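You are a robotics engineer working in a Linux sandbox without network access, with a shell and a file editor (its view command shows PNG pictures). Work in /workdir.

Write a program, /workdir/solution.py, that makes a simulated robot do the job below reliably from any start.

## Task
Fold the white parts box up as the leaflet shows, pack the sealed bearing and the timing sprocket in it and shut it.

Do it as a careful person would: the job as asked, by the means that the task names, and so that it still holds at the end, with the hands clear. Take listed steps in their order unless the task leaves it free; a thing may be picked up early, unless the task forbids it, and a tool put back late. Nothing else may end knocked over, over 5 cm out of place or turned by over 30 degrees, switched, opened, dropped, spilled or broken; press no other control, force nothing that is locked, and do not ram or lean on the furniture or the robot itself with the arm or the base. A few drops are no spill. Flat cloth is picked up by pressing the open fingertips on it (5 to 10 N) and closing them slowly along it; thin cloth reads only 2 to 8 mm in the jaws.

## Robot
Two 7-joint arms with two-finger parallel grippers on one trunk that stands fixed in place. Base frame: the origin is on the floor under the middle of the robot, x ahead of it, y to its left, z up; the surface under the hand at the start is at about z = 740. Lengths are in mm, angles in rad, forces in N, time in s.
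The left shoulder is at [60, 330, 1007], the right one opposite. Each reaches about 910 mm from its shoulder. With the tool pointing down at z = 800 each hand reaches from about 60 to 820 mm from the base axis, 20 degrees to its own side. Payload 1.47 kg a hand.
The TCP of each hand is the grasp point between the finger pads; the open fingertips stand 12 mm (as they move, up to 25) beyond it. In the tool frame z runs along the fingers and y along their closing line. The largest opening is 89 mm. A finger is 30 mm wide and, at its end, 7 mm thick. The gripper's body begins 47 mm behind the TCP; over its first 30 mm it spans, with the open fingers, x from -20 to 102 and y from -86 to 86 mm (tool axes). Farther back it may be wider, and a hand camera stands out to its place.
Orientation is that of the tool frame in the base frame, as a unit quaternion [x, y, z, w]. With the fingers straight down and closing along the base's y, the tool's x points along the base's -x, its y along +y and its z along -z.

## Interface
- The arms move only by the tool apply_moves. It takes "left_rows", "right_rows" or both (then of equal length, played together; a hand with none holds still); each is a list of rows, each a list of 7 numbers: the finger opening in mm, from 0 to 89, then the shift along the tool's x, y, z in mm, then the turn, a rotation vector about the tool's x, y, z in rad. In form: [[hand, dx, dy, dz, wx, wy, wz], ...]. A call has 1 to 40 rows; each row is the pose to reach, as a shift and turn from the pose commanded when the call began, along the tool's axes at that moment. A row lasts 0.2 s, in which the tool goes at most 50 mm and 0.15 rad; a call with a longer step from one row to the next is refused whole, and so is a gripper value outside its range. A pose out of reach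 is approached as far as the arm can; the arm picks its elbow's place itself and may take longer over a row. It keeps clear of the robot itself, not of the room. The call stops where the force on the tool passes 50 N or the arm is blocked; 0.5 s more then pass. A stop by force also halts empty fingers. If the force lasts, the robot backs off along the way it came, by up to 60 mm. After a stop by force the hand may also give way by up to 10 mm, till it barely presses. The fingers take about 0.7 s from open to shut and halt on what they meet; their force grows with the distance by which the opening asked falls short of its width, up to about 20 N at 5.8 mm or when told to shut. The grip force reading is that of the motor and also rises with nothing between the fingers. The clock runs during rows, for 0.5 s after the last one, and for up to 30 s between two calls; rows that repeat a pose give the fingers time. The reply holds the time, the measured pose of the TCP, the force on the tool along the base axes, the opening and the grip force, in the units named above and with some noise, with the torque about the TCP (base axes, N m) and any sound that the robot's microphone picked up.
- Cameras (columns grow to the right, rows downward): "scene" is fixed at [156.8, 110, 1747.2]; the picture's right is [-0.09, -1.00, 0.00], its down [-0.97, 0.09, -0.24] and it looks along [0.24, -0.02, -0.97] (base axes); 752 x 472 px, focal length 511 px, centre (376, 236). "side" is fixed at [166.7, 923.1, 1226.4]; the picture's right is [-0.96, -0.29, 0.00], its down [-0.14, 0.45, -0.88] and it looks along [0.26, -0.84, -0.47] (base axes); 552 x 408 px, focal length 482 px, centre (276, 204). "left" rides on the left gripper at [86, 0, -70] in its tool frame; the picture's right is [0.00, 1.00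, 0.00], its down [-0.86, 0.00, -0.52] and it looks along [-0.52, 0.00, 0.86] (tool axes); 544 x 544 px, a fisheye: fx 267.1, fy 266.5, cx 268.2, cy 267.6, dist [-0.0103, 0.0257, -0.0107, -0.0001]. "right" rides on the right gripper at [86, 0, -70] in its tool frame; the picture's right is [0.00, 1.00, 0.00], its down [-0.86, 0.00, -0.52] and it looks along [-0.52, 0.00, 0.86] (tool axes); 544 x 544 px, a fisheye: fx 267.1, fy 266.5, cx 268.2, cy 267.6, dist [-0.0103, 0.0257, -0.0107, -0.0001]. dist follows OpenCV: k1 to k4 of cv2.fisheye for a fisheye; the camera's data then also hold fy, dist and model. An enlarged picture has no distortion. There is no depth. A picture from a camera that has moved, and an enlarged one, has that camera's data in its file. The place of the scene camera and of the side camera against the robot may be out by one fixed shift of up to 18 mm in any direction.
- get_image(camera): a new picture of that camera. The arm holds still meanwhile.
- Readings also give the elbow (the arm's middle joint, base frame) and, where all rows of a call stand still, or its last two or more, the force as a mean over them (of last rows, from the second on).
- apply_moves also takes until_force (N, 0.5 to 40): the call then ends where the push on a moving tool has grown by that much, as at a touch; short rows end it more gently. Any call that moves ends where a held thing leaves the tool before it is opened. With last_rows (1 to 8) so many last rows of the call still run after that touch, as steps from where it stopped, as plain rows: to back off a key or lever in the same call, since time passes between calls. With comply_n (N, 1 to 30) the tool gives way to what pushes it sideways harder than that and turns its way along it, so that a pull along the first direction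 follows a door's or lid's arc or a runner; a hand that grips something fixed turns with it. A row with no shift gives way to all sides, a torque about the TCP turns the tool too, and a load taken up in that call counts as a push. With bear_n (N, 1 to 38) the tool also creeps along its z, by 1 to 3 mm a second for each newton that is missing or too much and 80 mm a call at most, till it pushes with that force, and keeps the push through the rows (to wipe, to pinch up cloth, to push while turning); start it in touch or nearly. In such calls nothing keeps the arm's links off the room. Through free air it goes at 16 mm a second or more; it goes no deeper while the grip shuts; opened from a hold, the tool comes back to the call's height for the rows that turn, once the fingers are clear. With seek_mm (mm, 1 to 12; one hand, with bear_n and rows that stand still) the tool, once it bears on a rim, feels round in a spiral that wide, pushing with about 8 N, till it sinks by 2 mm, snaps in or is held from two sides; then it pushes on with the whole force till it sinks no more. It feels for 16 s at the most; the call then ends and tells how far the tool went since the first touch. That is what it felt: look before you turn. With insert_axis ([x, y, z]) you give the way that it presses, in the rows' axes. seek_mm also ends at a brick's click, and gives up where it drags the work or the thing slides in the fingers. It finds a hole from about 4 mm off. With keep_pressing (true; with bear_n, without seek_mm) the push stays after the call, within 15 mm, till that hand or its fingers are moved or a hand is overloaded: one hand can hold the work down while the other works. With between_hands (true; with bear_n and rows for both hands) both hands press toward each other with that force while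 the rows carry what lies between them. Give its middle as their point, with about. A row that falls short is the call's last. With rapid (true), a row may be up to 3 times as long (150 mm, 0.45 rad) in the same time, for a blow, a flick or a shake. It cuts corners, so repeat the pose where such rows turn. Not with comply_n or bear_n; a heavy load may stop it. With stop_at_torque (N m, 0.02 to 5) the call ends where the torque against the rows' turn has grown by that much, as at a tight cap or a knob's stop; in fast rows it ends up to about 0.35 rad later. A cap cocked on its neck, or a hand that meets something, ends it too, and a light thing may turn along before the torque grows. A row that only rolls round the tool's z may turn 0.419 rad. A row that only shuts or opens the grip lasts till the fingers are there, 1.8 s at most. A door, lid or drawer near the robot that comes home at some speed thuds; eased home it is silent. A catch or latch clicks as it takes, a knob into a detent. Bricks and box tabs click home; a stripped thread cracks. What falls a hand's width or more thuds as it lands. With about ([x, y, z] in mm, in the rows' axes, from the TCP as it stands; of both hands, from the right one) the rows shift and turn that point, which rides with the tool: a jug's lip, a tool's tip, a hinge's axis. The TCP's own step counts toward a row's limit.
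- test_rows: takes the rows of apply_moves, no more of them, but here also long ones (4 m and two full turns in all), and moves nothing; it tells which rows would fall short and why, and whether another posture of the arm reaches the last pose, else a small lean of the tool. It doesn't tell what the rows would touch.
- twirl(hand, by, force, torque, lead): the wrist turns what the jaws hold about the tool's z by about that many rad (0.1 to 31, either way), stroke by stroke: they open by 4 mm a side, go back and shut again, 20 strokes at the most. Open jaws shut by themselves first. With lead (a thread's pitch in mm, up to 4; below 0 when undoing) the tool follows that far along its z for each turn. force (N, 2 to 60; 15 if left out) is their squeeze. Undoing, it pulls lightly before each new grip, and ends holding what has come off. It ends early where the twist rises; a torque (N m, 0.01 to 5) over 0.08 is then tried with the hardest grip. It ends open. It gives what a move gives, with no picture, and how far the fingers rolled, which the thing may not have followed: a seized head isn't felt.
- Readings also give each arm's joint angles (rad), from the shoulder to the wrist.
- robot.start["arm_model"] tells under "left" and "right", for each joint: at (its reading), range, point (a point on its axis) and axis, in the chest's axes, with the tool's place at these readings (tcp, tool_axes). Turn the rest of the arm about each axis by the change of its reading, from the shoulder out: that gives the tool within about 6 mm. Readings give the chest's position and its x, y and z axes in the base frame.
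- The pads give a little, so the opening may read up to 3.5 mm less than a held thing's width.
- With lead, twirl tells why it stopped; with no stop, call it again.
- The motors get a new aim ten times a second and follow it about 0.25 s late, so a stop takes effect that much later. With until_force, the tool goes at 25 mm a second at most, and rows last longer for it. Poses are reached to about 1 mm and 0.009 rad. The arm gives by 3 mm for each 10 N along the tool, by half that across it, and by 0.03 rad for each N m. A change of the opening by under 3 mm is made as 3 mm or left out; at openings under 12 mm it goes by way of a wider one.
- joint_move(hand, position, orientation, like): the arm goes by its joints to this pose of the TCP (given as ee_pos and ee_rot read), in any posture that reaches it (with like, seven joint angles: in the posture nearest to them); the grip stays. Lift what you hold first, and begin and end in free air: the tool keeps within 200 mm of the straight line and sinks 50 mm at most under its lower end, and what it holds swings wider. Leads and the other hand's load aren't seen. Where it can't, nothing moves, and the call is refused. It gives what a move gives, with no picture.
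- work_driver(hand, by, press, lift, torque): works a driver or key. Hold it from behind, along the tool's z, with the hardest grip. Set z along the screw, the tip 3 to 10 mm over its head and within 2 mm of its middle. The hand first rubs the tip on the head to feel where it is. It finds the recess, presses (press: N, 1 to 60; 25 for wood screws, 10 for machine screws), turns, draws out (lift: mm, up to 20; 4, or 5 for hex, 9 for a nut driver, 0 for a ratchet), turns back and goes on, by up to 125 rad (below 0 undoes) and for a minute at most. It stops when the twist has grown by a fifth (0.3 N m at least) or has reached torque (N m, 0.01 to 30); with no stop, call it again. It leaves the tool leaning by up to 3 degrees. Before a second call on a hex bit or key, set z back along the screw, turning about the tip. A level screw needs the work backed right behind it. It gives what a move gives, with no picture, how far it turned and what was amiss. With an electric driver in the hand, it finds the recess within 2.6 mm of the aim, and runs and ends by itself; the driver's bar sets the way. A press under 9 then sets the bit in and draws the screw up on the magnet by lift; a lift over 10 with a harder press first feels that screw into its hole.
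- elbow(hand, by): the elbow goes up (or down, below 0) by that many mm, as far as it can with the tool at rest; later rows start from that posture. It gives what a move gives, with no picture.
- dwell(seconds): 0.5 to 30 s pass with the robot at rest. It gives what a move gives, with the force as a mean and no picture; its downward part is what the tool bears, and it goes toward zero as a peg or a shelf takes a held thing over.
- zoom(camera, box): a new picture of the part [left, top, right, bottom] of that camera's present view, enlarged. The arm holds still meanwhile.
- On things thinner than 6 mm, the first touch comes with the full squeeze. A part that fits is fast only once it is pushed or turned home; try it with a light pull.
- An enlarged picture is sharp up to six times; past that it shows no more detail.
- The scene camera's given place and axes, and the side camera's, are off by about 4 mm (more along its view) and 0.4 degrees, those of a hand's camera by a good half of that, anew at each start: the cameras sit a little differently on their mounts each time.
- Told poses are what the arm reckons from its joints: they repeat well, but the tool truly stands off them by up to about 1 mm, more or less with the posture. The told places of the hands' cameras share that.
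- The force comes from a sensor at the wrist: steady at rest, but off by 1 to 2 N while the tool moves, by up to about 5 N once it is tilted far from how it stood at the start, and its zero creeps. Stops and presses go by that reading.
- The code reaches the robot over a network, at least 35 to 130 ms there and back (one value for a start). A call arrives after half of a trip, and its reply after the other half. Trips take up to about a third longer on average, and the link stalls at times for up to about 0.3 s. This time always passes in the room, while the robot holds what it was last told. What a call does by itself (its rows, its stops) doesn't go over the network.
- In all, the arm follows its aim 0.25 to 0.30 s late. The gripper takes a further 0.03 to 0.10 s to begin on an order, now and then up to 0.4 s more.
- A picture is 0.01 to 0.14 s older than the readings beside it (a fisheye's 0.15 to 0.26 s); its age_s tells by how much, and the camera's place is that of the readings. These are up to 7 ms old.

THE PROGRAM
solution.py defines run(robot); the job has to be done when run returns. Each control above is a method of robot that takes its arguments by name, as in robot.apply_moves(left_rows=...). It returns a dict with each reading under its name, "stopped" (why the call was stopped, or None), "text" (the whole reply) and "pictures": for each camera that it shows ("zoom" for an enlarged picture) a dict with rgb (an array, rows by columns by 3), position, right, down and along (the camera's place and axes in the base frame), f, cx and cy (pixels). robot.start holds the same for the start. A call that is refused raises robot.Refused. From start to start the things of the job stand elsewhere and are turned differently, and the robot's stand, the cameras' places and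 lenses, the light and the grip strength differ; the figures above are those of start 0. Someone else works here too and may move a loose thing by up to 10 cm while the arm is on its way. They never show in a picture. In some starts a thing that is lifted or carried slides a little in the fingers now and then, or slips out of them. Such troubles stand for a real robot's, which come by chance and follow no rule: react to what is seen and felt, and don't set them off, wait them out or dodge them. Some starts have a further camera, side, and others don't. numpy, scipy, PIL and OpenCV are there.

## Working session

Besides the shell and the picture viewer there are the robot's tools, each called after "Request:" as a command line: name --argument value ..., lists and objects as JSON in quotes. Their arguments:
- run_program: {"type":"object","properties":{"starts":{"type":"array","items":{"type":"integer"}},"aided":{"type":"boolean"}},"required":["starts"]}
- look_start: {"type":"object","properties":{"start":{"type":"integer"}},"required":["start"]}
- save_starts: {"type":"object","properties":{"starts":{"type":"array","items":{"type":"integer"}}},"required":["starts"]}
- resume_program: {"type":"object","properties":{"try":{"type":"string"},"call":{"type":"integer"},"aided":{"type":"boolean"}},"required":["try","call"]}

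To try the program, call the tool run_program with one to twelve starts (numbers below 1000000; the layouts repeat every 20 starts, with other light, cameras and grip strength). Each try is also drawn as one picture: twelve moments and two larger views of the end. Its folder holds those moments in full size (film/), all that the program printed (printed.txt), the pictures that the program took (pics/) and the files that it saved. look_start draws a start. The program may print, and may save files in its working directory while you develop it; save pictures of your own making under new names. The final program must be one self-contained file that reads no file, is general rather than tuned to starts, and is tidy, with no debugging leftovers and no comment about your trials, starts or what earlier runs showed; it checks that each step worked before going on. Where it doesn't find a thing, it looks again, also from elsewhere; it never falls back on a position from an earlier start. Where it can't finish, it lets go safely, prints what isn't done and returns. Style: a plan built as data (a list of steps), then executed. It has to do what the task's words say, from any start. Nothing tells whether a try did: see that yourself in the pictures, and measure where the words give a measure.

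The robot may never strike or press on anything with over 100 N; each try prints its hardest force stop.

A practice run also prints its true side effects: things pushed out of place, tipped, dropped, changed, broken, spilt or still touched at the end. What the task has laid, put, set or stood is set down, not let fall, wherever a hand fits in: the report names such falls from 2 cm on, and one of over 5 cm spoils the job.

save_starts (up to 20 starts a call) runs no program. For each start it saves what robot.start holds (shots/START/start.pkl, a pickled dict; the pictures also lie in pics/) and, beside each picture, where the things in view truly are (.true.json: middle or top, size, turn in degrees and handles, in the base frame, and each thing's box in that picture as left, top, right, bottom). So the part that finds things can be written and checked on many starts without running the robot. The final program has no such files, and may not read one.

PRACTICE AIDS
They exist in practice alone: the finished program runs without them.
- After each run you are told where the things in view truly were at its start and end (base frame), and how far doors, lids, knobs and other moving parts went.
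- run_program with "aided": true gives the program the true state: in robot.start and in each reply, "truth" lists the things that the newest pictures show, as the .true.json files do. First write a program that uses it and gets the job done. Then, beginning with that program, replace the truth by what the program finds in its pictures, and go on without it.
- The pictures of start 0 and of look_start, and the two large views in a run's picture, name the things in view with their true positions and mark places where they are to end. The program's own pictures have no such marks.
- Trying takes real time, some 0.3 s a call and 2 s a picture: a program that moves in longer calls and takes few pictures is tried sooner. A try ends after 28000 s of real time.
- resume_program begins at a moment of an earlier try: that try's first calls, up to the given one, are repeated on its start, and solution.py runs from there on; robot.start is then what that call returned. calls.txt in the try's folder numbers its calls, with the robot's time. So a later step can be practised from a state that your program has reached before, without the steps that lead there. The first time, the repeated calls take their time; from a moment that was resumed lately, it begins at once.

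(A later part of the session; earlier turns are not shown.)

```bash
cd /workdir; cat runs/065*/log.txt | grep '^==\|SHOVE\|TROUBLE\|confirm\|  true\|  seen \[\|LOST\|MSG\|FAIL\|  set' | sed 's/S-[=?][0-9]* S+[=?][0-9]* Ef.*I[=?][0-9]* //; s/ tilt.*//' | cut -c1-130
```

```text
== fold the far wing t=708 call=403
SHOVE (-50, 60, -12)
   confirm 0.93 moved 1.2
   confirm 0.05 moved 67.2
TROUBLE fold the far wing : the box has been moved
   true [471.1 -34.9  -9.1] B=25 L=-2 W-=97 b[ 187.6 -134.     9. ] s[   1.5 -236.8   10. ]
   seen [471.3 -36.1  -9.5] B=25 L=-2 W-=97 W+=1 agree 0.95
   confirm 0.91 moved 1.1
   true [505.7 -85.4  -3.6] B?25 L=-2 W-=97 b[ 136.  -103.3    9. ] s[ -59.1 -187.6   10. ]
   seen [505.6 -86.5  -3.6] B=26 L=-2 W-=97 W+=1 agree 0.96
   confirm 0.78 moved 1.2
   true [504.6 -85.4  -3.3] B?26 L=-1 W-=97 W+=98 b[ 136.7 -103.8    9. ] s[ -58.8 -187.3   10. ]
   seen [504.5 -86.5  -3.3] B=24 L=-3 W-=98 W+=99 agree 0.98
== fold the flap t=851 call=489
   confirm 0.88 moved 1.1
   true [505.1 -86.9  -3.3] B?24 L=-1 W-=97 W+=98 P=59 b[ 136.1 -102.4    9. ] s[ -59.4 -185.8   10. ]
   seen [505.3 -87.8  -3.2] B=23 L=-4 W-=97 W+=99 P=58 agree 0.96
== crease the lid t=919 call=525
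   confirm 0.69 moved 1.0
TROUBLE crease the lid : injected at held
   true [504.3 -87.9  -3.3] B?25 W-=97 W+=98 P=59 b[ 136.8 -101.3    9. ] s[ -58.7 -184.8   10. ]
   seen [504.7 -88.9  -3. ] B=26 L=-2 W-=97 W+=98 P=58 agree 0.97
   confirm 0.74 moved 1.0
TROUBLE crease the lid : injected at up
   true [503.7 -88.9  -2.9] B?25 L=40 W-=97 W+=98 P=59 b[ 136.6 -101.3    9. ] s[ -59.5 -183.3   10. ]
   seen [503.6 -90.2  -3.2] B=34 L=42 W-=97 W+=98 P=58 agree 0.91
== pack the bearing t=982 call=568
SHOVE (-70, 60, 15)
   confirm 0.92 moved 1.3
   confirm 0.02 moved 78.3
TROUBLE pack the bearing : the box has been moved
   true [448.7 -34.3   1.1] B=34 L=37 W-=97 W+=98 P=59 b[ 183.2 -166.2    9. ] s[ -18.2 -234.4   10. ]
   LOST
   true [448.6 -34.4   1.1] B=34 L=37 W-=97 W+=98 P=59 b[ 183.2 -166.2    9. ] s[ -18.2 -234.3   10. ]
   seen [448.8 -35.2   1. ] B=31 L=39 W-=97 W+=98 P=58 agree 0.77
   confirm 0.89 moved 0.9
   set 2 [-0.4  0.   4.6] 51.2
   true [448.6 -34.4   1.1] B=34 L=37 W-=97 W+=98 P=59 b[-32.6  -2.   12. ] s[ -18.2 -234.3   10. ]
   seen [448.7 -35.4   1. ] B=32 L=39 W-=98 W+=98 P=58 agree 0.87
== pack the sprocket t=1090 call=643
   confirm 0.91 moved 1.0
   set 2 [-0.8 -0.2  3.3] 49.1
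TROUBLE pack the sprocket : injected at low
   true [448.6 -34.4   1.1] B=34 L=37 W-=97 W+=98 P=59 b[-32.6  -2.   12. ] s[ -18.2 -234.3   10. ]
   seen [448.4 -35.4   0.9] B=32 L=39 W-=98 W+=98 P=58 agree 0.87
   confirm 0.91 moved 1.1
   set 2 [-0.4 -0.3  1.8] 49.1
   true [448.6 -34.4   1.1] B=34 L=37 W-=97 W+=98 P=59 b[-32.6  -2.   12. ] s[34.4 -2.3 13. ]
   seen [448.6 -35.4   1. ] B=32 L=39 W-=98 W+=98 P=58 agree 0.87
== shut the lid t=1178 call=705
   confirm 0.55 moved 1.0
   true [448.6 -36.4   1.1] B?88 L=93 W-=97 W+=98 P=86 b[-32.6  -1.   12. ] s[34.4 -2.3 13. ]
   seen [449.1 -36.6   0.8] B=86 L=94 W-=98 W+=98 P=86 agree 0.99
```

```bash
cd /workdir/dev; ls -la; cat mk; wc -l core.py model.py eyes.py ops.py job.py dbg.py
```

```text
total 148
drwxr-xr-x  3 agent agent  4096 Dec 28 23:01 .
drwxr-xr-x 11 agent agent  4096 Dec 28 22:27 ..
-rw-r--r--  1 agent agent 10638 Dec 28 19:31 core.py
-rw-r--r--  1 agent agent  7013 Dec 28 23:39 dbg.py
-rw-r--r--  1 agent agent 14064 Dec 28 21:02 eyes.py
-rw-r--r--  1 agent agent 26572 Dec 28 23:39 job.py
-rwxr-xr-x  1 agent agent   232 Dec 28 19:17 lg
-rw-r--r--  1 agent agent  5823 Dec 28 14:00 lib.py
-rwxr-xr-x  1 agent agent   686 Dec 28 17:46 mk
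-rw-r--r--  1 agent agent  3097 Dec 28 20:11 mock.py
-rw-r--r--  1 agent agent  5701 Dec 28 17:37 model.py
-rw-r--r--  1 agent agent  1058 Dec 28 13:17 mont.py
drwxr-xr-x  2 agent agent  4096 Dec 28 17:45 old
-rw-r--r--  1 agent agent  8182 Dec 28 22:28 ops.py
-rw-r--r--  1 agent agent   538 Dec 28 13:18 rect.py
-rw-r--r--  1 agent agent   703 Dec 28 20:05 stat.py
-rw-r--r--  1 agent agent  1111 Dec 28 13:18 tr.py
-rw-r--r--  1 agent agent  2099 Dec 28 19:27 tt.py
-rw-r--r--  1 agent agent  1736 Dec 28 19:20 vlib.py
-rw-r--r--  1 agent agent  1219 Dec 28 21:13 x1.py
-rw-r--r--  1 agent agent   449 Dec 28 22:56 x2.py
-rw-r--r--  1 agent agent   262 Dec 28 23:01 x3.py
#!/usr/bin/env python3
# mk [-r RUNDIR 'step words'] [NAME=value ...]
import sys,glob,os,pickle,base64
os.chdir('/workdir/dev'); a=sys.argv[1:]; pre='USE_TRUTH=False\nPEEKS=False\n'
if a and a[0]=='-r':
    st=pickle.load(open(f'/workdir/runs/{a[1]}/state.pkl','rb'))
    k=[x for x in st if a[2] in x][0]; pre+='RESUME=%r\n'%base64.b64encode(pickle.dumps((k,st[k]))).decode(); print(a[1],k,'call',st[k][0]); a=a[3:]
extra=[x for x in a if x.endswith('.py')]
pre+=''.join(x+'\n' for x in a if x not in extra)
open('../solution.py','w').write(''.join(open(f).read() for f in ('core.py','model.py','eyes.py','ops.py','job.py'))+'\n'+pre+''.join(open(f).read() for f in ['dbg.py']+extra))
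  245 core.py
  122 model.py
  272 eyes.py
  164 ops.py
  609 job.py
  110 dbg.py
 1522 total
```

```bash
cd /workdir/dev; cat core.py model.py
```

```text
"""Fold the white parts box, pack the sealed bearing and the timing sprocket, and shut it."""

from contextlib import suppress
from dataclasses import dataclass, field
from functools import partial
from typing import Callable

import cv2
import numpy as np
from scipy.spatial.transform import Rotation

HANDS = ("left", "right")
UP = np.array([0.0, 0.0, 1.0])
DOWN = np.diag([-1.0, 1.0, -1.0])
TABLE_Z = 740.0
TIP = np.array([0.0, 0.0, 24.0])    # end of the shut fingers, in the tool frame
FINGER = 15.0                       # half the width of a finger
JOINT_STIFFNESS = np.array([550.0, 500.0, 550.0, 1000.0, 600.0, 500.0, 300.0])  # N m / rad


class Failed(Exception):
    """A step did not do what it should."""


class Slipped(Failed):
    """What the jaws held has left them."""


def vec(*values):
    return np.array(values, float)


def rot_z(degrees):
    return Rotation.from_euler("z", degrees, degrees=True).as_matrix()


# A pose is seven numbers: the end of the shut fingers (x, y, z), the hand's yaw (unwrapped,
# degrees), how far the wrist leans toward +x and +y (degrees), and the opening of the jaws.

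def orientation(pose):
    lean = Rotation.from_rotvec([-pose[5], pose[4], 0.0], degrees=True).as_matrix()
    return lean @ rot_z(pose[3]) @ DOWN


def tcp_of(pose):
    return pose[:3] - orientation(pose) @ TIP


def shifted(pose, by):
    return np.r_[pose[:3] + by, pose[3:]]


def changed(pose, z=None, gap=None):
    pose = pose.copy()
    if z is not None:
        pose[2] = z
    if gap is not None:
        pose[6] = gap
    return pose


def finger_rise(gap):
    """How much shorter the fingers are at this opening than when shut."""
    return 54.3 - np.sqrt(55.0 ** 2 - (gap / 2 - 9.0) ** 2)


class Arm:
    """Kinematics of one arm, from the robot's own description of it."""

    def __init__(self, start, hand):
        model = start["arm_model"][hand]
        axes, origin = np.array(start["chest axes"]).T, np.array(start["chest position"])
        self.zero = np.array(model["at"])
        self.points = np.array(model["point"]) @ axes.T + origin
        self.axes = np.array(model["axis"]) @ axes.T
        self.tcp = axes @ model["tcp"] + origin
        self.tool = Rotation.from_matrix(axes @ np.array(model["tool_axes"]).T).as_matrix()

    def forward(self, joints):
        """Fingertip, orientation and the fingertip's Jacobian at these joint angles."""
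        turn, shift, points, axes = np.eye(3), np.zeros(3), [], []
        steps = Rotation.from_rotvec(self.axes * (joints - self.zero)[:, None]).as_matrix()
        for step, point, axis in zip(steps, self.points, self.axes):
            points.append(turn @ point + shift)
            axes.append(turn @ axis)
            shift = shift + turn @ (point - step @ point)
            turn = turn @ step
        tip = turn @ (self.tcp + self.tool @ TIP) + shift
        return tip, turn @ self.tool, np.vstack([np.cross(axes, tip - points).T, np.transpose(axes)])

    def upright_posture(self, pose):
        """Joint angles for the pose with the elbow straight above the arm's line."""
        joints = vec(0.2, 0.0, 0.0, 2.0, 0.0, 1.2, np.radians(abs(pose[3])) - 2.9)
        free, scale = [0, 1, 3, 4, 5, 6], vec(1, 1, 1, 300, 300, 300)
        for _ in range(40):
            tip, turn, jacobian = self.forward(joints)
            error = np.r_[pose[:3] - tip, Rotation.from_matrix(orientation(pose) @ turn.T).as_rotvec()]
            step = np.linalg.lstsq(jacobian[:, free] * scale[:, None], error * scale, rcond=None)[0]
            joints[free] += np.clip(step, -0.3, 0.3)
        return joints


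class Rig:
    """Both arms: moves through poses and keeps track of what they were told."""

    def __init__(self, robot):
        self.robot, self.reading, self.clicks = robot, robot.start, 0
        self.arms = {hand: Arm(robot.start, hand) for hand in HANDS}
        self.zero = {hand: np.zeros(3) for hand in HANDS}
        self.aim = {hand: vec(0, 0, 0, 0, 0, 0, min(89.0, robot.start[hand + "_width"])) for hand in HANDS}
        for hand in HANDS:
            self.aim[hand] = self.pose(hand)

    def note(self, reply):
        if "left_ee_pos" in reply:
            self.reading = reply
        self.clicks += sum(line.count("click") for line in reply["text"].splitlines() if line.startswith("heard"))
        return reply

    def picture(self, hand):
        return self.note(self.robot.get_image(camera=hand))["pictures"][hand]

    def wait(self, seconds):
        if seconds:
            self.note(self.robot.dwell(seconds=seconds))

    def pose(self, hand):
        """The measured pose, with the opening that was asked for."""
        turn = Rotation.from_quat(self.reading[hand + "_ee_rot"]).as_matrix()
        back = -turn[:, 2]
        lean = back[:2] * np.degrees(np.arctan2(np.hypot(*back[:2]), back[2])) / max(np.hypot(*back[:2]), 1e-9)
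        flat = orientation(vec(0, 0, 0, 0, *lean)).T @ turn
        yaw, told = -np.degrees(np.arctan2(flat[1, 0], flat[0, 0])), self.aim[hand]
        yaw += 360 * np.round((told[3] - yaw) / 360)
        return np.r_[self.reading[hand + "_ee_pos"] + turn @ TIP, yaw, lean, told[6]]

    def width(self, hand):
        return self.reading[hand + "_width"]

    def force(self, hand):
        return np.array(self.reading[hand + "_contact_force"]) - self.zero[hand]

    def tare(self, hand):
        self.zero[hand] = np.array(self.reading[hand + "_contact_force"])

    def give(self, hand, force):
        """How far the fingertips yield to this force."""
        jacobian = self.arms[hand].forward(np.array(self.reading[hand + "_joint angles"]))[2][:3]
        return jacobian @ (jacobian.T @ force / JOINT_STIFFNESS) / 1000

    def steps(self, hand, way, speed):
        """The way cut into poses that lie one row apart."""
        poses = [self.aim[hand]]
        for goal in way:
            last = poses[-1]
            only_rolls = not np.any(np.r_[(goal - last)[:3], goal[4:6], last[4:6]])
            turn = abs(goal[3] - last[3]) / (2.5 if only_rolls else 1) + np.hypot(*(goal - last)[4:6])
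            far = max(np.linalg.norm(goal[:3] - last[:3]), np.linalg.norm(tcp_of(goal) - tcp_of(last)))
            count = max(1, int(np.ceil(max(far / (0.2 * speed), turn / 7.5) - 1e-6)))
            poses += list(np.linspace(last, goal, count + 1)[1:])
        return poses[1:]

    def rows(self, hand, poses):
        origin, axes = tcp_of(self.aim[hand]), orientation(self.aim[hand]).T
        return [[float(pose[6]), *(axes @ (tcp_of(pose) - origin)).tolist(),
                 *Rotation.from_matrix(axes @ orientation(pose)).as_rotvec().tolist()] for pose in poses]

    def move(self, ways, speed=200.0, rest=0):
        """Move each hand through its list of poses, then stand for `rest` rows."""
        steps = {hand: self.steps(hand, way, speed) for hand, way in ways.items()}
        count = max(map(len, steps.values())) + rest
        for poses in steps.values():
            poses += [poses[-1]] * (count - len(poses))
        first = 0
        while first < count:
            size = 40
            for hand, poses in steps.items():
                turned = [abs(pose[3] - self.aim[hand][3]) > 150 for pose in poses[first:first + 40]]
                size = min(size, turned.index(True) if any(turned) else 40)
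            parts = {hand: poses[first:first + size] for hand, poses in steps.items()}
            reply = self.note(self.robot.apply_moves(**{hand + "_rows": self.rows(hand, part)
                                                        for hand, part in parts.items()}))
            for hand, part in parts.items():
                self.aim[hand] = part[-1]
            self.check(reply, parts)
            first += size

    def check(self, reply, hands):
        """Give up the move if it was stopped or fell short."""
        short = [hand for hand in hands if np.linalg.norm(self.pose(hand)[:3] - self.aim[hand][:3])
                 > 5 + 1.5 * np.linalg.norm(self.force(hand))
                 or abs(self.pose(hand)[3] - self.aim[hand][3]) > 6]
        if reply["stopped"] or short:
            for hand in HANDS if reply["stopped"] else short:
                self.aim[hand] = self.pose(hand)
            why = reply["stopped"] or "out of reach"
            raise (Slipped if "left the tool" in why else Failed)(f"a move was cut short ({why})")

    def go(self, hand, *way, **options):
        self.move({hand: list(way)}, **options)

    def grip(self, hand, gap, rest=5):
        self.go(hand, changed(self.aim[hand], gap=gap), rest=rest)

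    def rise(self, hands, height):
        """Take the load off without dragging anything, then go straight up to this height over the bench."""
        self.move({hand: [shifted(self.pose(hand), UP * 4)] for hand in hands}, speed=40.0)
        self.move({hand: [changed(self.aim[hand], z=max(self.aim[hand][2], TABLE_Z + height))] for hand in hands})

    def straighten(self, hand, pose):
        """Go to a pose high in free air with the elbow upright."""
        self.note(self.robot.joint_move(
            hand=hand, position=tcp_of(pose).tolist(), like=self.arms[hand].upright_posture(pose).tolist(),
            orientation=Rotation.from_matrix(orientation(pose)).as_quat().tolist()))
        self.aim[hand] = changed(pose, gap=self.aim[hand][6])

    def bear(self, wants, speed=20.0, tries=3, within=1.5):
        """Lean on things: each hand goes to its pose and on until it feels its force."""
        aims = {hand: shifted(pose, -self.give(hand, force)) for hand, (pose, force) in wants.items()}
        for _ in range(tries):
            self.move({hand: [aim] for hand, aim in aims.items()}, speed=speed, rest=2)
            misses = {hand: force - self.force(hand) for hand, (_, force) in wants.items()}
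            worst = max(np.abs(miss).max() for miss in misses.values())
            LOG('bear', *misses.values())
            if worst < within:
                break
            aims = {hand: shifted(aims[hand], -self.give(hand, miss)) for hand, miss in misses.items()}
        return worst


class Frame:
    """The blank's own axes: origin on the table under the middle of its floor, y toward the lid."""

    def __init__(self, x, y, yaw):
        self.origin, self.yaw, self.axes = vec(x, y, TABLE_Z), yaw, rot_z(yaw)

    def point(self, local):
        return self.origin + np.asarray(local, float) @ self.axes.T

    def local(self, point):
        return (np.asarray(point)[..., :3] - self.origin) @ self.axes

    def pose(self, local, yaw, lean=(0, 0), gap=0.0):
        return np.r_[self.point(local), yaw + self.yaw, self.axes[:2, :2] @ lean, gap]



# ---------------------------------------------------------------- the blank

CARD = 3.0


def paired(name, parent, hinge, out, outline):
    """The panel on the robot's side of the box and its mirror image on the far side."""
    return {f"{where} {name}": (parent.format(where), vec(*hinge) * (side, 1), vec(*out) * (side, 1),
                                np.array(outline) * (side, 1)) for where, side in SIDES.items()}


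def centred(parent, hinge, out, half):
    """A panel on the box's middle line, from the half of its outline with x > 0."""
    return parent, vec(0, hinge), vec(0, out), np.array(half + [(-x, y) for x, y in half[::-1]])


SIDES = {"near": -1, "far": 1}
EAR = [(90.5, 88.3), (136.5, 88.3), (136.5, 128.3), (126.5, 148.3), (90.5, 148.3)]
WING = [(82, 150), (97, 157), (111, 171), (125.5, 200), (125.5, 294), (82, 311.5)]

# Panel: its parent, a point of its hinge, the way from the hinge into it, its flat outline.
PANELS = {
    "floor": centred(None, 0, 1, [(86.5, -91.5), (86.5, 91.5)]),
    **paired("side", "floor", (86.5, 0), (1, 0), [(86.5, -88.3), (138, -88.3), (138, 88.3), (86.5, 88.3)]),
    **paired("front ear", "{} side", (0, -88.3), (0, -1), [(x, -y) for x, y in EAR]),
    **paired("back ear", "{} side", (0, 88.3), (0, 1), EAR),
    "front wall": centred("floor", -91.5, -1, [(88.5, -91.5), (88.5, -142.6)]),
    "wall top": centred("front wall", -142.6, -1, [(84.5, -142.6), (84.5, -149.5)]),
    "inner wall": centred("wall top", -149.5, -1, [(84, -149.5), (81.5, -200)]),
    "back wall": centred("floor", 91.5, 1, [(87.5, 91.5), (87.5, 142.6)]),
    "lid": centred("back wall", 142.6, 1, [(83, 142.6), (83, 316)]),
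    **paired("wing", "lid", (82, 0), (1, 0), WING),
    "flap": centred("lid", 316, 1, [(78, 316), (66, 360)]),
}

NAMES = list(PANELS)


def is_fold(name, a, b):
    """Whether this edge of the panel is a crease rather than a cut."""
    lines = [(hinge, out) for other, (parent, hinge, out, _) in PANELS.items() if parent and name in (parent, other)]
    return any(abs((a - hinge) @ out) < 1.5 and abs((b - hinge) @ out) < 1.5 for hinge, out in lines)


class Slab:
    """One flat panel as a solid: its bounding planes, and points along its edges."""

    def __init__(self, name):
        outline = PANELS[name][3]
        normals, offsets, white, points, tangents = [UP, -UP], [CARD, 0.0], [True, True], [], []
        for a, b in zip(outline, np.roll(outline, -1, axis=0)):
            length = np.linalg.norm(b - a)
            tangent = np.r_[b - a, 0] / length
            normal = np.cross(tangent, UP)
            normal *= np.sign(normal[:2] @ (a - outline.mean(0)))
            normals.append(normal)
            offsets.append(normal[:2] @ a)
            white.append(is_fold(name, a, b))
            for far in np.arange(length % 6 / 2 + 3, length, 6):
                points += [np.r_[a, height] + far * tangent for height in (0, CARD)]
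                tangents += [tangent] * 2
        self.normals, self.offsets, self.white = np.array(normals), np.array(offsets), np.array(white)
        self.points, self.tangents = np.array(points), np.array(tangents)


SLABS = [Slab(name) for name in NAMES]
OWNER = np.concatenate([[index] * len(slab.points) for index, slab in enumerate(SLABS)])


class Box(Frame):
    """Where the blank lies and how far each of its panels is folded, in degrees."""

    def __init__(self, x, y, yaw, folds=None):
        super().__init__(x, y, yaw)
        self.folds = {name: 0.0 for name in NAMES[1:]} | (folds or {})

    def numbers(self):
        return vec(*self.origin[:2], self.yaw, *self.folds.values())

    @staticmethod
    def of(numbers):
        return Box(*numbers[:3], dict(zip(NAMES[1:], numbers[3:])))

    def folded(self, folds):
        return Box(*self.origin[:2], self.yaw, self.folds | folds)

    def placings(self):
        """Each panel's turn and shift from the flat drawing to the base frame."""
        placed = {NAMES[0]: (self.axes, self.origin)}
        for name, angle in self.folds.items():
            parent, hinge, out, _ = PANELS[name]
            turn, shift = placed[parent]
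            fold = cv2.Rodrigues(np.radians(angle) * vec(out[1], -out[0], 0))[0]
            pivot = vec(*hinge, CARD / 2)
            placed[name] = turn @ fold, shift + turn @ (pivot - fold @ pivot)
        return list(placed.values())

    def edges(self):
        """Points along all edges, and the edges' directions there."""
        placed = list(zip(SLABS, self.placings()))
        return (np.vstack([slab.points @ turn.T + shift for slab, (turn, shift) in placed]),
                np.vstack([slab.tangents @ turn.T for slab, (turn, _) in placed]))

    def distance(self, points):
        """About how far these points lie outside the flat blank, seen from above."""
        flat = self.local(points)[..., :2]
        return np.min([(flat @ slab.normals[2:, :2].T - slab.offsets[2:]).max(-1) for slab in SLABS], 0)

    def cast(self, eye, targets):
        """Where the rays from the eye first meet the card (1 at the target), and if it is white there."""
        depth, white = np.full(len(targets), np.inf), np.zeros(len(targets), bool)
        for slab, (turn, shift) in zip(SLABS, self.placings()):
            normals = slab.normals @ turn.T
            slope = (targets - eye) @ normals.T + 1e-12
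            cross = (slab.offsets - normals @ (eye - shift)) / slope
            entries = np.where(slope < 0, cross, -np.inf)
            entry = entries.max(1)
            hit = (entry < np.where(slope > 0, cross, np.inf).min(1)) & (entry < depth)
            depth[hit], white[hit] = entry[hit], slab.white[entries[hit].argmax(1)]
        return depth, white
```

```bash
cd /workdir/dev; cat eyes.py ops.py
```

```text
# ---------------------------------------------------------------- pictures

PARTS = {"bearing": 18.0, "sprocket": 10.0}    # the height at which each part's marks are looked for
WOOD_BLUE = 0.64    # blue over red of the bench, with the card taken as white
GRIPPER_ROW = 283   # the shut fingers show in a wedge below this row of a hand's picture


class Camera:
    """What is learned about a hand's camera: its mount's shift and turn, and how white looks in it."""

    def __init__(self):
        self.mount, self.tint = np.zeros(6), None


class View:
    """A picture from a hand's fisheye camera."""

    def __init__(self, picture, camera):
        self.picture, self.camera, self.mount = picture, camera, camera.mount
        self.axes = np.array([picture[name] for name in ("right", "down", "along")])
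        rgb = cv2.GaussianBlur(np.asarray(picture["rgb"], np.float32), (0, 0), 0.6)
        pixels = rgb[:GRIPPER_ROW].reshape(-1, 3)
        white = pixels[pixels[:, 2] >= np.percentile(pixels[:, 2], 96)].mean(0)
        if camera.tint is None:
            camera.tint = white / white[0]
        self.colours = rgb / (camera.tint * white[0])
        self.whiteness = (self.colours[..., 2] - WOOD_BLUE * self.colours[..., 0]) / (1 - WOOD_BLUE)

    def eye(self):
        return self.picture["position"] + self.mount[:3] @ self.axes

    def project(self, points):
        picture = self.picture
        ray = (points - self.eye()) @ (cv2.Rodrigues(np.radians(self.mount[3:]))[0] @ self.axes).T
        off = np.maximum(np.hypot(ray[..., 0], ray[..., 1]), 1e-9)
        angle = np.arctan2(off, ray[..., 2])
        bent = angle * np.polyval([*picture["dist"][::-1], 1], angle ** 2)
        return ray[..., :2] * (bent / off)[..., None] * (picture["f"], picture["fy"]) + (picture["cx"], picture["cy"])

    def shows(self, pixels):
        u, v = pixels[..., 0], pixels[..., 1]
        middle = np.hypot(u - self.picture["cx"], v - self.picture["cy"])
        lowest = GRIPPER_ROW + np.clip(1.3 * (abs(u - self.picture["cx"]) - 25), 0, 110)
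        return (u > 3) & (u < self.colours.shape[1] - 4) & (v > 3) & (v < lowest) & (middle < 295)

    @staticmethod
    def read(image, pixels):
        return cv2.remap(image, pixels.astype(np.float32), None, cv2.INTER_LINEAR, borderMode=cv2.BORDER_REPLICATE)

    def outline(self, box):
        """The edge points at which white card should end here: their numbers, pixels and outward normals."""
        points, tangents = box.edges()
        pixels, eye = self.project(points), self.eye()
        index = np.flatnonzero(self.shows(pixels))
        points, pixels = points[index], pixels[index]
        aside = np.cross(points - eye, tangents[index])
        aside /= np.linalg.norm(aside, axis=1)[:, None]
        depth, white = (np.reshape(each, (3, -1)) for each in
                        box.cast(eye, np.vstack([points, points - 1.2 * aside, points + 1.2 * aside])))
        keep = (depth[0] > 0.997) & (white[1] != white[2])
        along = self.project(points + tangents[index]) - pixels
        normals = along[:, ::-1] * (1, -1) / np.linalg.norm(along, axis=1)[:, None]
        normals *= (np.sign(np.sum(normals * (self.project(points + aside) - pixels), 1)) * (2 * white[1] - 1))[:, None]
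        return index[keep], pixels[keep], normals[keep]

    def drops(self, pixels, normals, offsets):
        """How much the whiteness falls across each edge point, at these offsets along its normal."""
        if not len(pixels):
            return np.zeros((0, len(offsets)))
        places = pixels[:, None] + normals[:, None] * offsets[:, None]
        ahead, beside = 1.1 * normals[:, None], normals[:, None, ::-1] * (1, -1)
        inside, outside = (np.mean([self.read(self.whiteness, places + side * ahead + step * beside)
                                    for step in (-1.3, 0, 1.3)], 0) for side in (-1, 1))
        return (inside - outside) / (np.maximum(np.maximum(inside, outside), 0) + 0.25)

    def match(self, box, span):
        """Pair the outline with the nearest strong edges of the picture, `span` pixels off at most."""
        index, pixels, normals = self.outline(box)
        offsets = np.arange(-span, span + 0.1, 0.25)
        drops = self.drops(pixels, normals, offsets)
        best = (drops * (1 - 0.4 * (offsets / span) ** 2)).argmax(1)
        keep = drops[np.arange(len(best)), best] > 0.18
        return index[keep], (pixels + normals * offsets[best][:, None])[keep], normals[keep]


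def refine(views, box, spans, loose=(), calibrate=False):
    """Fit the box's place and folds (mainly the loose ones), or else its place and the cameras' mounts."""
    mounts = list({view.camera: view.mount for view in views}.values()) if calibrate else []
    free = 3 if calibrate else len(NAMES) + 2
    guess = np.r_[box.numbers()[:free], np.zeros(6 * len(mounts))]
    slack = np.r_[[100.0] * 3, [6.0 if name in loose else 0.6 for name in NAMES[1:free - 2]],
                  np.tile([2.0] * 3 + [0.3] * 3, len(mounts))]
    numbers = np.concatenate([box.numbers()[:free], *mounts])

    def placed(numbers):
        for mount, values in zip(mounts, numbers[free:].reshape(-1, 6)):
            mount[:] = values
        return Box.of(np.r_[numbers[:free], box.numbers()[free:]])

    def misses(numbers):
        points = placed(numbers).edges()[0]
        return np.concatenate([np.sum((view.project(points[index]) - pixels) * normals, 1)
                               for view, (index, pixels, normals) in zip(views, matches)])

    for span in spans:
        matches = [view.match(placed(numbers), span) for view in views]
        miss = misses(numbers)
        jacobian = np.column_stack([misses(numbers + step) - miss for step in np.eye(len(numbers)) / 100]) * 100
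        step = np.zeros(len(numbers))
        for width in (span, span / 2, span / 4, span / 4):
            weighted = jacobian.T / (1 + ((miss + jacobian @ step) / width) ** 2)
            step = np.linalg.solve(weighted @ jacobian + np.diag(slack ** -2),
                                   (guess - numbers) / slack ** 2 - weighted @ miss)
        numbers = numbers + step
        numbers[3:free] = np.maximum(numbers[3:free], [-35.0 * ("ear" in name or name == "lid") for name in NAMES[1:free - 2]])
    return placed(numbers)


def evidence(views, box, span=0.8):
    """For every edge point that should show: its panel, and how many pixels off it does show (inf if not)."""
    owners, misses, offsets = [], [], np.arange(-span, span + 0.1, 0.8)
    for view in views:
        index, pixels, normals = view.outline(box)
        owners.append(OWNER[index])
        misses.append(np.where(view.drops(pixels, normals, offsets) > 0.18, abs(offsets), np.inf).min(1))
    return np.concatenate(owners), np.concatenate(misses)


def agreement(views, box):
    """The share of the box's outline that the pictures bear out."""
    misses = evidence(views, box)[1]
    return np.isfinite(misses).sum() / max(len(misses), 100)


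def bench_grid(middle, half, step, z):
    x, y = (np.arange(-size, size + 1, step) + centre for centre, size in zip(middle, half))
    return np.stack(np.meshgrid(x, y, [z], indexing="ij"), -1)[:, :, 0]


def from_above(view, grid):
    """The picture's colours on a level grid, and where it shows that grid."""
    pixels = view.project(grid)
    return view.read(view.colours, pixels), view.shows(pixels)


def is_card(colours):
    return (colours[..., 2] > 0.82 * colours[..., 0]) & (colours[..., 2] > 0.45)


def is_wood(colours):
    return (abs(colours[..., 2] / (colours[..., 0] + 0.01) - WOOD_BLUE) < 0.09) & (colours[..., 0] > 0.22)


def search(views, box, reach, turn):
    """Find the box within `reach` mm and `turn` degrees by the shape of its white area."""
    step, half = 4, 400
    middle = box.origin[:2]
    near, wide = (bench_grid(middle, (size, size), step, TABLE_Z + CARD) for size in (half, half + reach))
    turns, scores = np.arange(-turn, turn + 1, 3), 0
    for view in views:
        colours, shown = from_above(view, wide)
        seen = (np.where(is_card(colours), 1, -1) * shown).astype(np.float32)
        shape = np.isfinite(box.cast(view.eye(), near.reshape(-1, 3))[0]).reshape(near.shape[:2]).astype(np.float32)
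        shape = 2 * shape - cv2.dilate(shape, np.ones((11, 11)))
        pivot = (half / step, half / step)
        scores += np.array([cv2.matchTemplate(seen, cv2.warpAffine(
            shape, cv2.getRotationMatrix2D(pivot, float(angle), 1), shape.shape), cv2.TM_CCORR) for angle in turns])
    best, row, column = np.unravel_index(scores.argmax(), scores.shape)
    return Box(*(middle - reach + step * vec(row, column)), box.yaw + turns[best], box.folds)


def judge(views, place):
    """A measure of how well a box at about this place explains the pictures, by its edges and its area."""
    grid = bench_grid(place.point((0, 80, 0))[:2], (200, 340), 6, TABLE_Z)
    cells = []
    for view in views:
        colours, shown = from_above(view, grid)
        worth = (1.0 * is_card(colours) - is_wood(colours)) * shown
        cells.append((view.eye(), grid[worth != 0], worth[worth != 0]))

    def merit(box):
        edges = np.sum(np.maximum(1 - evidence(views, box, 2.4)[1] / 4, -0.5))
        return edges + sum(worth @ np.isfinite(box.cast(eye, points)[0]) for eye, points, worth in cells)
    return merit


def track(views, box, before, after):
    """The box as the pictures show it, or None. Some folds may be anywhere from `before` to `after`."""
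    def fitted(boxes, loose):
        return [refine(views, box, (10, 6, 4, 2.5, 2, 2), loose) for box in boxes]
    ends = [box.folded(after), box] if after else [box]
    places = fitted(ends, ())
    if max(agreement(views, place) for place in places) < 0.7:
        places += fitted([search(views, end, 140, 30) for end in ends], ())
    place = max(places, key=lambda place: np.isfinite(evidence(views, place)[1]).sum())
    merit = judge(views, place)
    way = [place.folded({name: before[name] + share * (after[name] - before[name]) for name in after})
           for share in np.linspace(0, 1, 16 * bool(after))]
    found = max(fitted([place.folded(end.folds) for end in ends] + sorted(way, key=merit)[-2:], after), key=merit)
    return found if agreement(views, found) > 0.7 else None


def ring(inner, outer, step):
    """A kernel that takes the mean between two radii."""
    reach = np.arange(-40, 40 + step / 2, step)
    radius = np.hypot(*np.meshgrid(reach, reach))
    kernel = ((radius >= inner) & (radius <= outer)).astype(np.float32)
    return kernel / kernel.sum()


def likeness(view, name, grid, step, box):
    """How much each point of the grid looks like the middle of the part, and how well it is seen."""
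    colours, shown = from_above(view, grid)
    coarse = grid[::4, ::4]
    unhidden = np.float32(box.cast(view.eye(), coarse.reshape(-1, 3))[0] > 1).reshape(coarse.shape[:2])
    red, green, blue = np.moveaxis(colours, -1, 0)

    def mean(image, inner, outer):
        return cv2.filter2D(image.astype(np.float32), -1, ring(inner, outer, step))
    seal = (red - 1.84 * green + 0.84 * blue) * 5    # the bearing's red seal; nil for wood and for grey
    score = (mean(seal, 13, 20) - np.maximum(mean(seal, 0, 8), mean(seal, 26, 32))) / (mean(red, 31, 39) + 0.05)
    if name == "sprocket":
        dark = np.clip((blue / (red + 0.01) - 0.7) / 0.2, 0, 1) * np.clip((0.6 - red) / 0.15, 0, 1)
        score = mean(dark, 0, 23) - 1.5 * mean(dark, 31, 39) - np.clip(score, 0, 1)
    unhidden = mean(cv2.resize(unhidden, shown.shape[::-1]), 0, 25)
    return score, (mean(shown, 0, 30) > 0.97) * ((unhidden + 0.1) / np.linalg.norm(grid - view.eye(), axis=-1)) ** 4


def find_part(views, name, middle, half, box, bench):
    """The part's middle, if it lies within `half` of `middle` and on the bench, or else None."""
    step = 2
    grid = bench_grid(middle, np.add(half, 40), step, TABLE_Z + PARTS[name] + 1)
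    scores, weights = np.moveaxis([likeness(view, name, grid, step, box) for view in views], 1, 0)
    score = np.sum(scores * weights, 0) / (np.sum(weights, 0) + 1e-30) * np.all(abs(grid[..., :2] - middle) <= half, -1)
    score *= bench.read(bench.inside, grid) > 5
    best = np.unravel_index(score.argmax(), score.shape)
    SCORES[name] = score[best], (score * (np.linalg.norm(grid - grid[best], axis=-1) > 45)).max()
    if score[best] < 0.5:
        return None
    return grid[(score > 0.85 * score[best]) & (np.linalg.norm(grid - grid[best], axis=-1) < 15)].mean(0)[:2]


class Bench:
    """A map of the bench: how far each point lies inside its rim, and from what stands on it."""

    STEP = 4

    def __init__(self, views, box):
        self.grid = bench_grid((500, 0), (440, 720), self.STEP, TABLE_Z)
        wood, seen = np.zeros((2, *self.grid.shape[:2]), bool)
        for view in views:
            colours, shown = from_above(view, self.grid)
            wood |= shown & is_wood(cv2.blur(colours, (2, 2)))
            seen |= shown
        wood = cv2.morphologyEx(wood.astype(np.uint8), cv2.MORPH_OPEN, np.ones((5, 5)))
        _, labels, stats, _ = cv2.connectedComponentsWithStats(wood)
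        wood = (stats[:, cv2.CC_STAT_AREA] > 1500)[labels] & (wood > 0)
        top = cv2.fillConvexPoly(np.zeros(wood.shape, np.uint8), cv2.convexHull(cv2.findNonZero(np.uint8(wood))), 1)
        other = top & np.uint8(seen & ~wood & (box.distance(self.grid) > 14))
        _, labels, stats, _ = cv2.connectedComponentsWithStats(cv2.morphologyEx(other, cv2.MORPH_OPEN, np.ones((9, 9))))
        taken = np.uint8((stats[:, cv2.CC_STAT_AREA] > 700)[labels] & (labels > 0))
        self.inside = self.distance(top) - self.distance(1 - top)
        self.room = self.distance(1 - taken)

    def distance(self, mask):
        return cv2.distanceTransform(mask, cv2.DIST_L2, 5) * self.STEP

    def read(self, layer, points):
        cells = np.rint((points[..., :2] - self.grid[0, 0, :2]) / self.STEP).astype(int)
        return layer[tuple(np.moveaxis(np.clip(cells, 0, np.array(layer.shape) - 1), -1, 0))]


# ---------------------------------------------------------------- touching the card

MOST_GIVE = 32.0    # an arm that is kept much farther than this from its aim counts as blocked


def lowest_corner(pose):
    """How far the lowest corner of the shut fingers lies under the middle of their end."""
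    return np.abs(orientation(pose)[2, :2]) @ [FINGER, 4.6]


def hover(pose, height=10.0):
    return shifted(pose, UP * (height + lowest_corner(pose)))


def press_down(rig, spots, force=26.0):
    """From just above its spot, each hand presses straight down on the card."""
    rig.move({hand: [hover(spot, -2.5)] for hand, spot in spots.items()}, speed=25.0, rest=2)
    force = min(force, *(MOST_GIVE / np.linalg.norm(rig.give(hand, UP)) for hand in spots))
    wants = {hand: (changed(hover(spot, 0), z=rig.pose(hand)[2]), UP * force) for hand, spot in spots.items()}
    if rig.bear(wants, speed=30.0, within=0.12 * force + 1) > 0.4 * force + 1:
        raise Failed("the card is not where the hand presses")


def ease_off(rig, hand, height):
    """Rise slowly from the card, so that what the hand has tipped up settles gently."""
    rig.go(hand, rig.pose(hand), shifted(rig.pose(hand), UP * height), speed=40.0)


class Crease:
    """A hinge line on the bench, and a shut hand that works on its panel with its narrow side."""

    def __init__(self, rig, box, hand, yaw, at, out, length):
        self.rig, self.box, self.hand, self.yaw = rig, box, hand, yaw
        self.at, self.out, self.length = vec(*at, 0), vec(*out, 0), length

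    def pose(self, away, z, force=(0, 0)):
        """The finger's leading edge so far from the hinge and so high, when it bears `force`."""
        pose = self.box.pose(self.at + self.out * (away + FINGER) + UP * z, self.yaw)
        return shifted(pose, -self.rig.give(self.hand, self.push(*force)))

    def ready(self):
        return self.pose(self.length + 6, 8)

    def push(self, outward, upward):
        return self.box.axes @ self.out * outward + UP * upward

    def where(self):
        offset = self.box.local(self.rig.pose(self.hand)) - self.at
        return offset @ self.out - FINGER, offset[2]

    def felt(self):
        force = self.rig.force(self.hand) @ self.box.axes
        return force @ self.out, force[2]

    def touch(self):
        """Feel for the card's edge just above the bench, and tell where it is."""
        self.rig.go(self.hand, self.pose(self.length + 7, 1.3), speed=25.0, rest=2)
        if self.felt()[1] > 2.0 and self.where()[1] > 2.3:
            raise Failed("the finger stands on the card instead of beside it")
        for away in self.length - np.arange(1.5, 12, 2):
            self.rig.go(self.hand, self.pose(away, 1.3), speed=15.0, rest=2)
            if self.felt()[0] > 1.3:
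                return self.where()[0]
        raise Failed("the card's edge is not where it was seen")

    def bite(self, edge, force):
        """With the fingertips down on the bench, push against the card's edge, and tell where it is."""
        self.rig.go(self.hand, self.pose(edge + 1.5, self.where()[1]), self.pose(edge + 1.5, -0.8),
                    self.pose(edge - 2.5, -0.8), speed=10.0, rest=2)
        LOG('seat', np.array(self.where()), np.array(self.felt()))
        self.rig.bear({self.hand: (self.pose(*self.where()), self.push(force, 2.0))}, speed=8.0, within=1.2)
        LOG('bite', np.array(self.where()), np.array(self.felt()))
        return self.where()[0]

    def prise(self, force, upto=46, sag=0.0):
        """Lift the panel's edge off the bench by friction, far enough for the crease to set."""
        rig, hand, length = self.rig, self.hand, self.length

        def arc(degrees):
            angle, reach = np.radians(degrees), length - sag * min(1, degrees / 20) ** 2 - 4 * (degrees / upto) ** 2
            return shifted(start, self.push(reach * np.cos(angle) - length, reach * np.sin(angle) + min(2, degrees / 2)))
        for more in (1.0, 1.15, 1.3):
            edge = self.touch()
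            LOG('touch', np.array(self.where()), np.array(self.felt()))
            edge = self.bite(edge, 0.75 * force * more)
            rig.go(hand, shifted(rig.aim[hand], UP * 5), speed=3.0)
            rig.go(hand, self.pose(edge + 2.5, 4), speed=10.0)
            edge = self.bite(edge + 0.5, force * more)
            start = rig.aim[hand]
            angles = np.r_[np.degrees(np.arange(1, 11) / length), np.linspace(630 / length, upto, 20)]
            rig.go(hand, *map(arc, angles), speed=30.0, rest=2)
            LOG('prise', edge - length, np.array(self.where()), np.array(self.felt()))
            if self.felt()[0] > 2.0:
                self.at += self.out * (edge + 1 - length)
                return
            rig.go(hand, self.pose(length + 6, self.where()[1]), self.ready(), speed=50.0)
        raise Failed("the card's edge slid off the finger")

    def swing(self, angles, force):
        """Carry a prised edge through these angles by friction, bearing on it with an even force."""
        def arc(degrees):
            cos, sin = np.cos(np.radians(degrees)), np.sin(np.radians(degrees))
            return self.pose(reach * cos + sin, 1.5 + reach * sin - cos, (force * cos, force * sin))
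        away, z = self.where()
        reach = np.hypot(away, z - 1.5)
        for last, angle in zip(angles, angles[1:]):
            self.rig.go(self.hand, *map(arc, np.linspace(last, angle, 4)[1:]), speed=50.0, rest=2)
            borne = np.dot(self.felt(), (np.cos(np.radians(angle)), np.sin(np.radians(angle))))
            LOG('swing', angle, reach, borne, np.array(self.where()), np.array(self.felt()))
            if borne < 1.0:
                raise Failed("the card's edge slid off the finger")
            reach += 0.2 * (borne - force)

    def fold_over(self, degrees, hold, aside=(0, 0, 0), force=4.5):
        """Get behind the raised panel, push it over, keep it there for a while and ease it back."""
        rig, hand, length = self.rig, self.hand, self.length

        def arc(degrees):
            cos, sin = np.cos(np.radians(degrees)), np.sin(np.radians(degrees))
            bear = force * sin, -force * cos * (degrees > 90)
            if degrees <= 90:
                return self.pose(length * cos + 1.5 * sin, max(3.5, 1.5 + length * sin - 13), bear)
            return self.pose((length - 13) * cos + 1.5 * sin, 1.5 + (length - 13) * sin - 1.5 * cos, bear)
        rig.go(hand, self.pose(length + 3, self.where()[1]), self.pose(length + 3, 3.5), speed=50.0)
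        self.at += aside
        rig.go(hand, *map(arc, np.linspace(20, degrees, 24)), speed=50.0, rest=2)
        LOG('over', degrees, np.array(self.where()), np.array(self.felt()))
        rig.wait(hold)
        rig.go(hand, *map(arc, np.linspace(degrees, 0.45 * degrees - 10, 9)), speed=80.0)


def forward(degrees):
    """The direction of a front panel that is folded this far in all, in the box's axes."""
    return vec(0, -np.cos(np.radians(degrees)), np.sin(np.radians(degrees)))


def backward(degrees):
    """The same for a back panel."""
    return forward(180 - degrees)


def on_inner_wall(wall, roll, reach):
    """A point of the inner wall's outer face; `roll` is the sum of the two folds at the wall's top."""
    return (vec(0, -91.5, 1.5) + 51.1 * forward(wall) + 6.9 * forward(wall + 0.58 * roll)
            + reach * forward(wall + roll) - 1.5 * forward(wall + roll + 90))


def on_back(reach, *folds):
    """A point of the outer face of the back wall, the lid or the flap, given the folds up to it."""
    angles = np.cumsum(folds)
    hinge = sum((length * backward(angle) for length, angle in zip((51.1, 173.4), angles[:-1])), vec(0, 91.5, 1.5))
    return hinge + reach * backward(angles[-1]) + 1.5 * backward(angles[-1] - 90)


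def from_behind(box, point, lean=50):
    """The left hand, leaning back, with the leading edge of its fingertips at this point."""
    return box.pose(point + 4.6 * backward(-lean), 180, (0, lean))


def from_front(box, point, lean=45):
    """The right hand, leaning to the front, with the leading edge of its fingertips at this point."""
    return box.pose(point - 4.6 * backward(lean), -180, (0, -lean))
```

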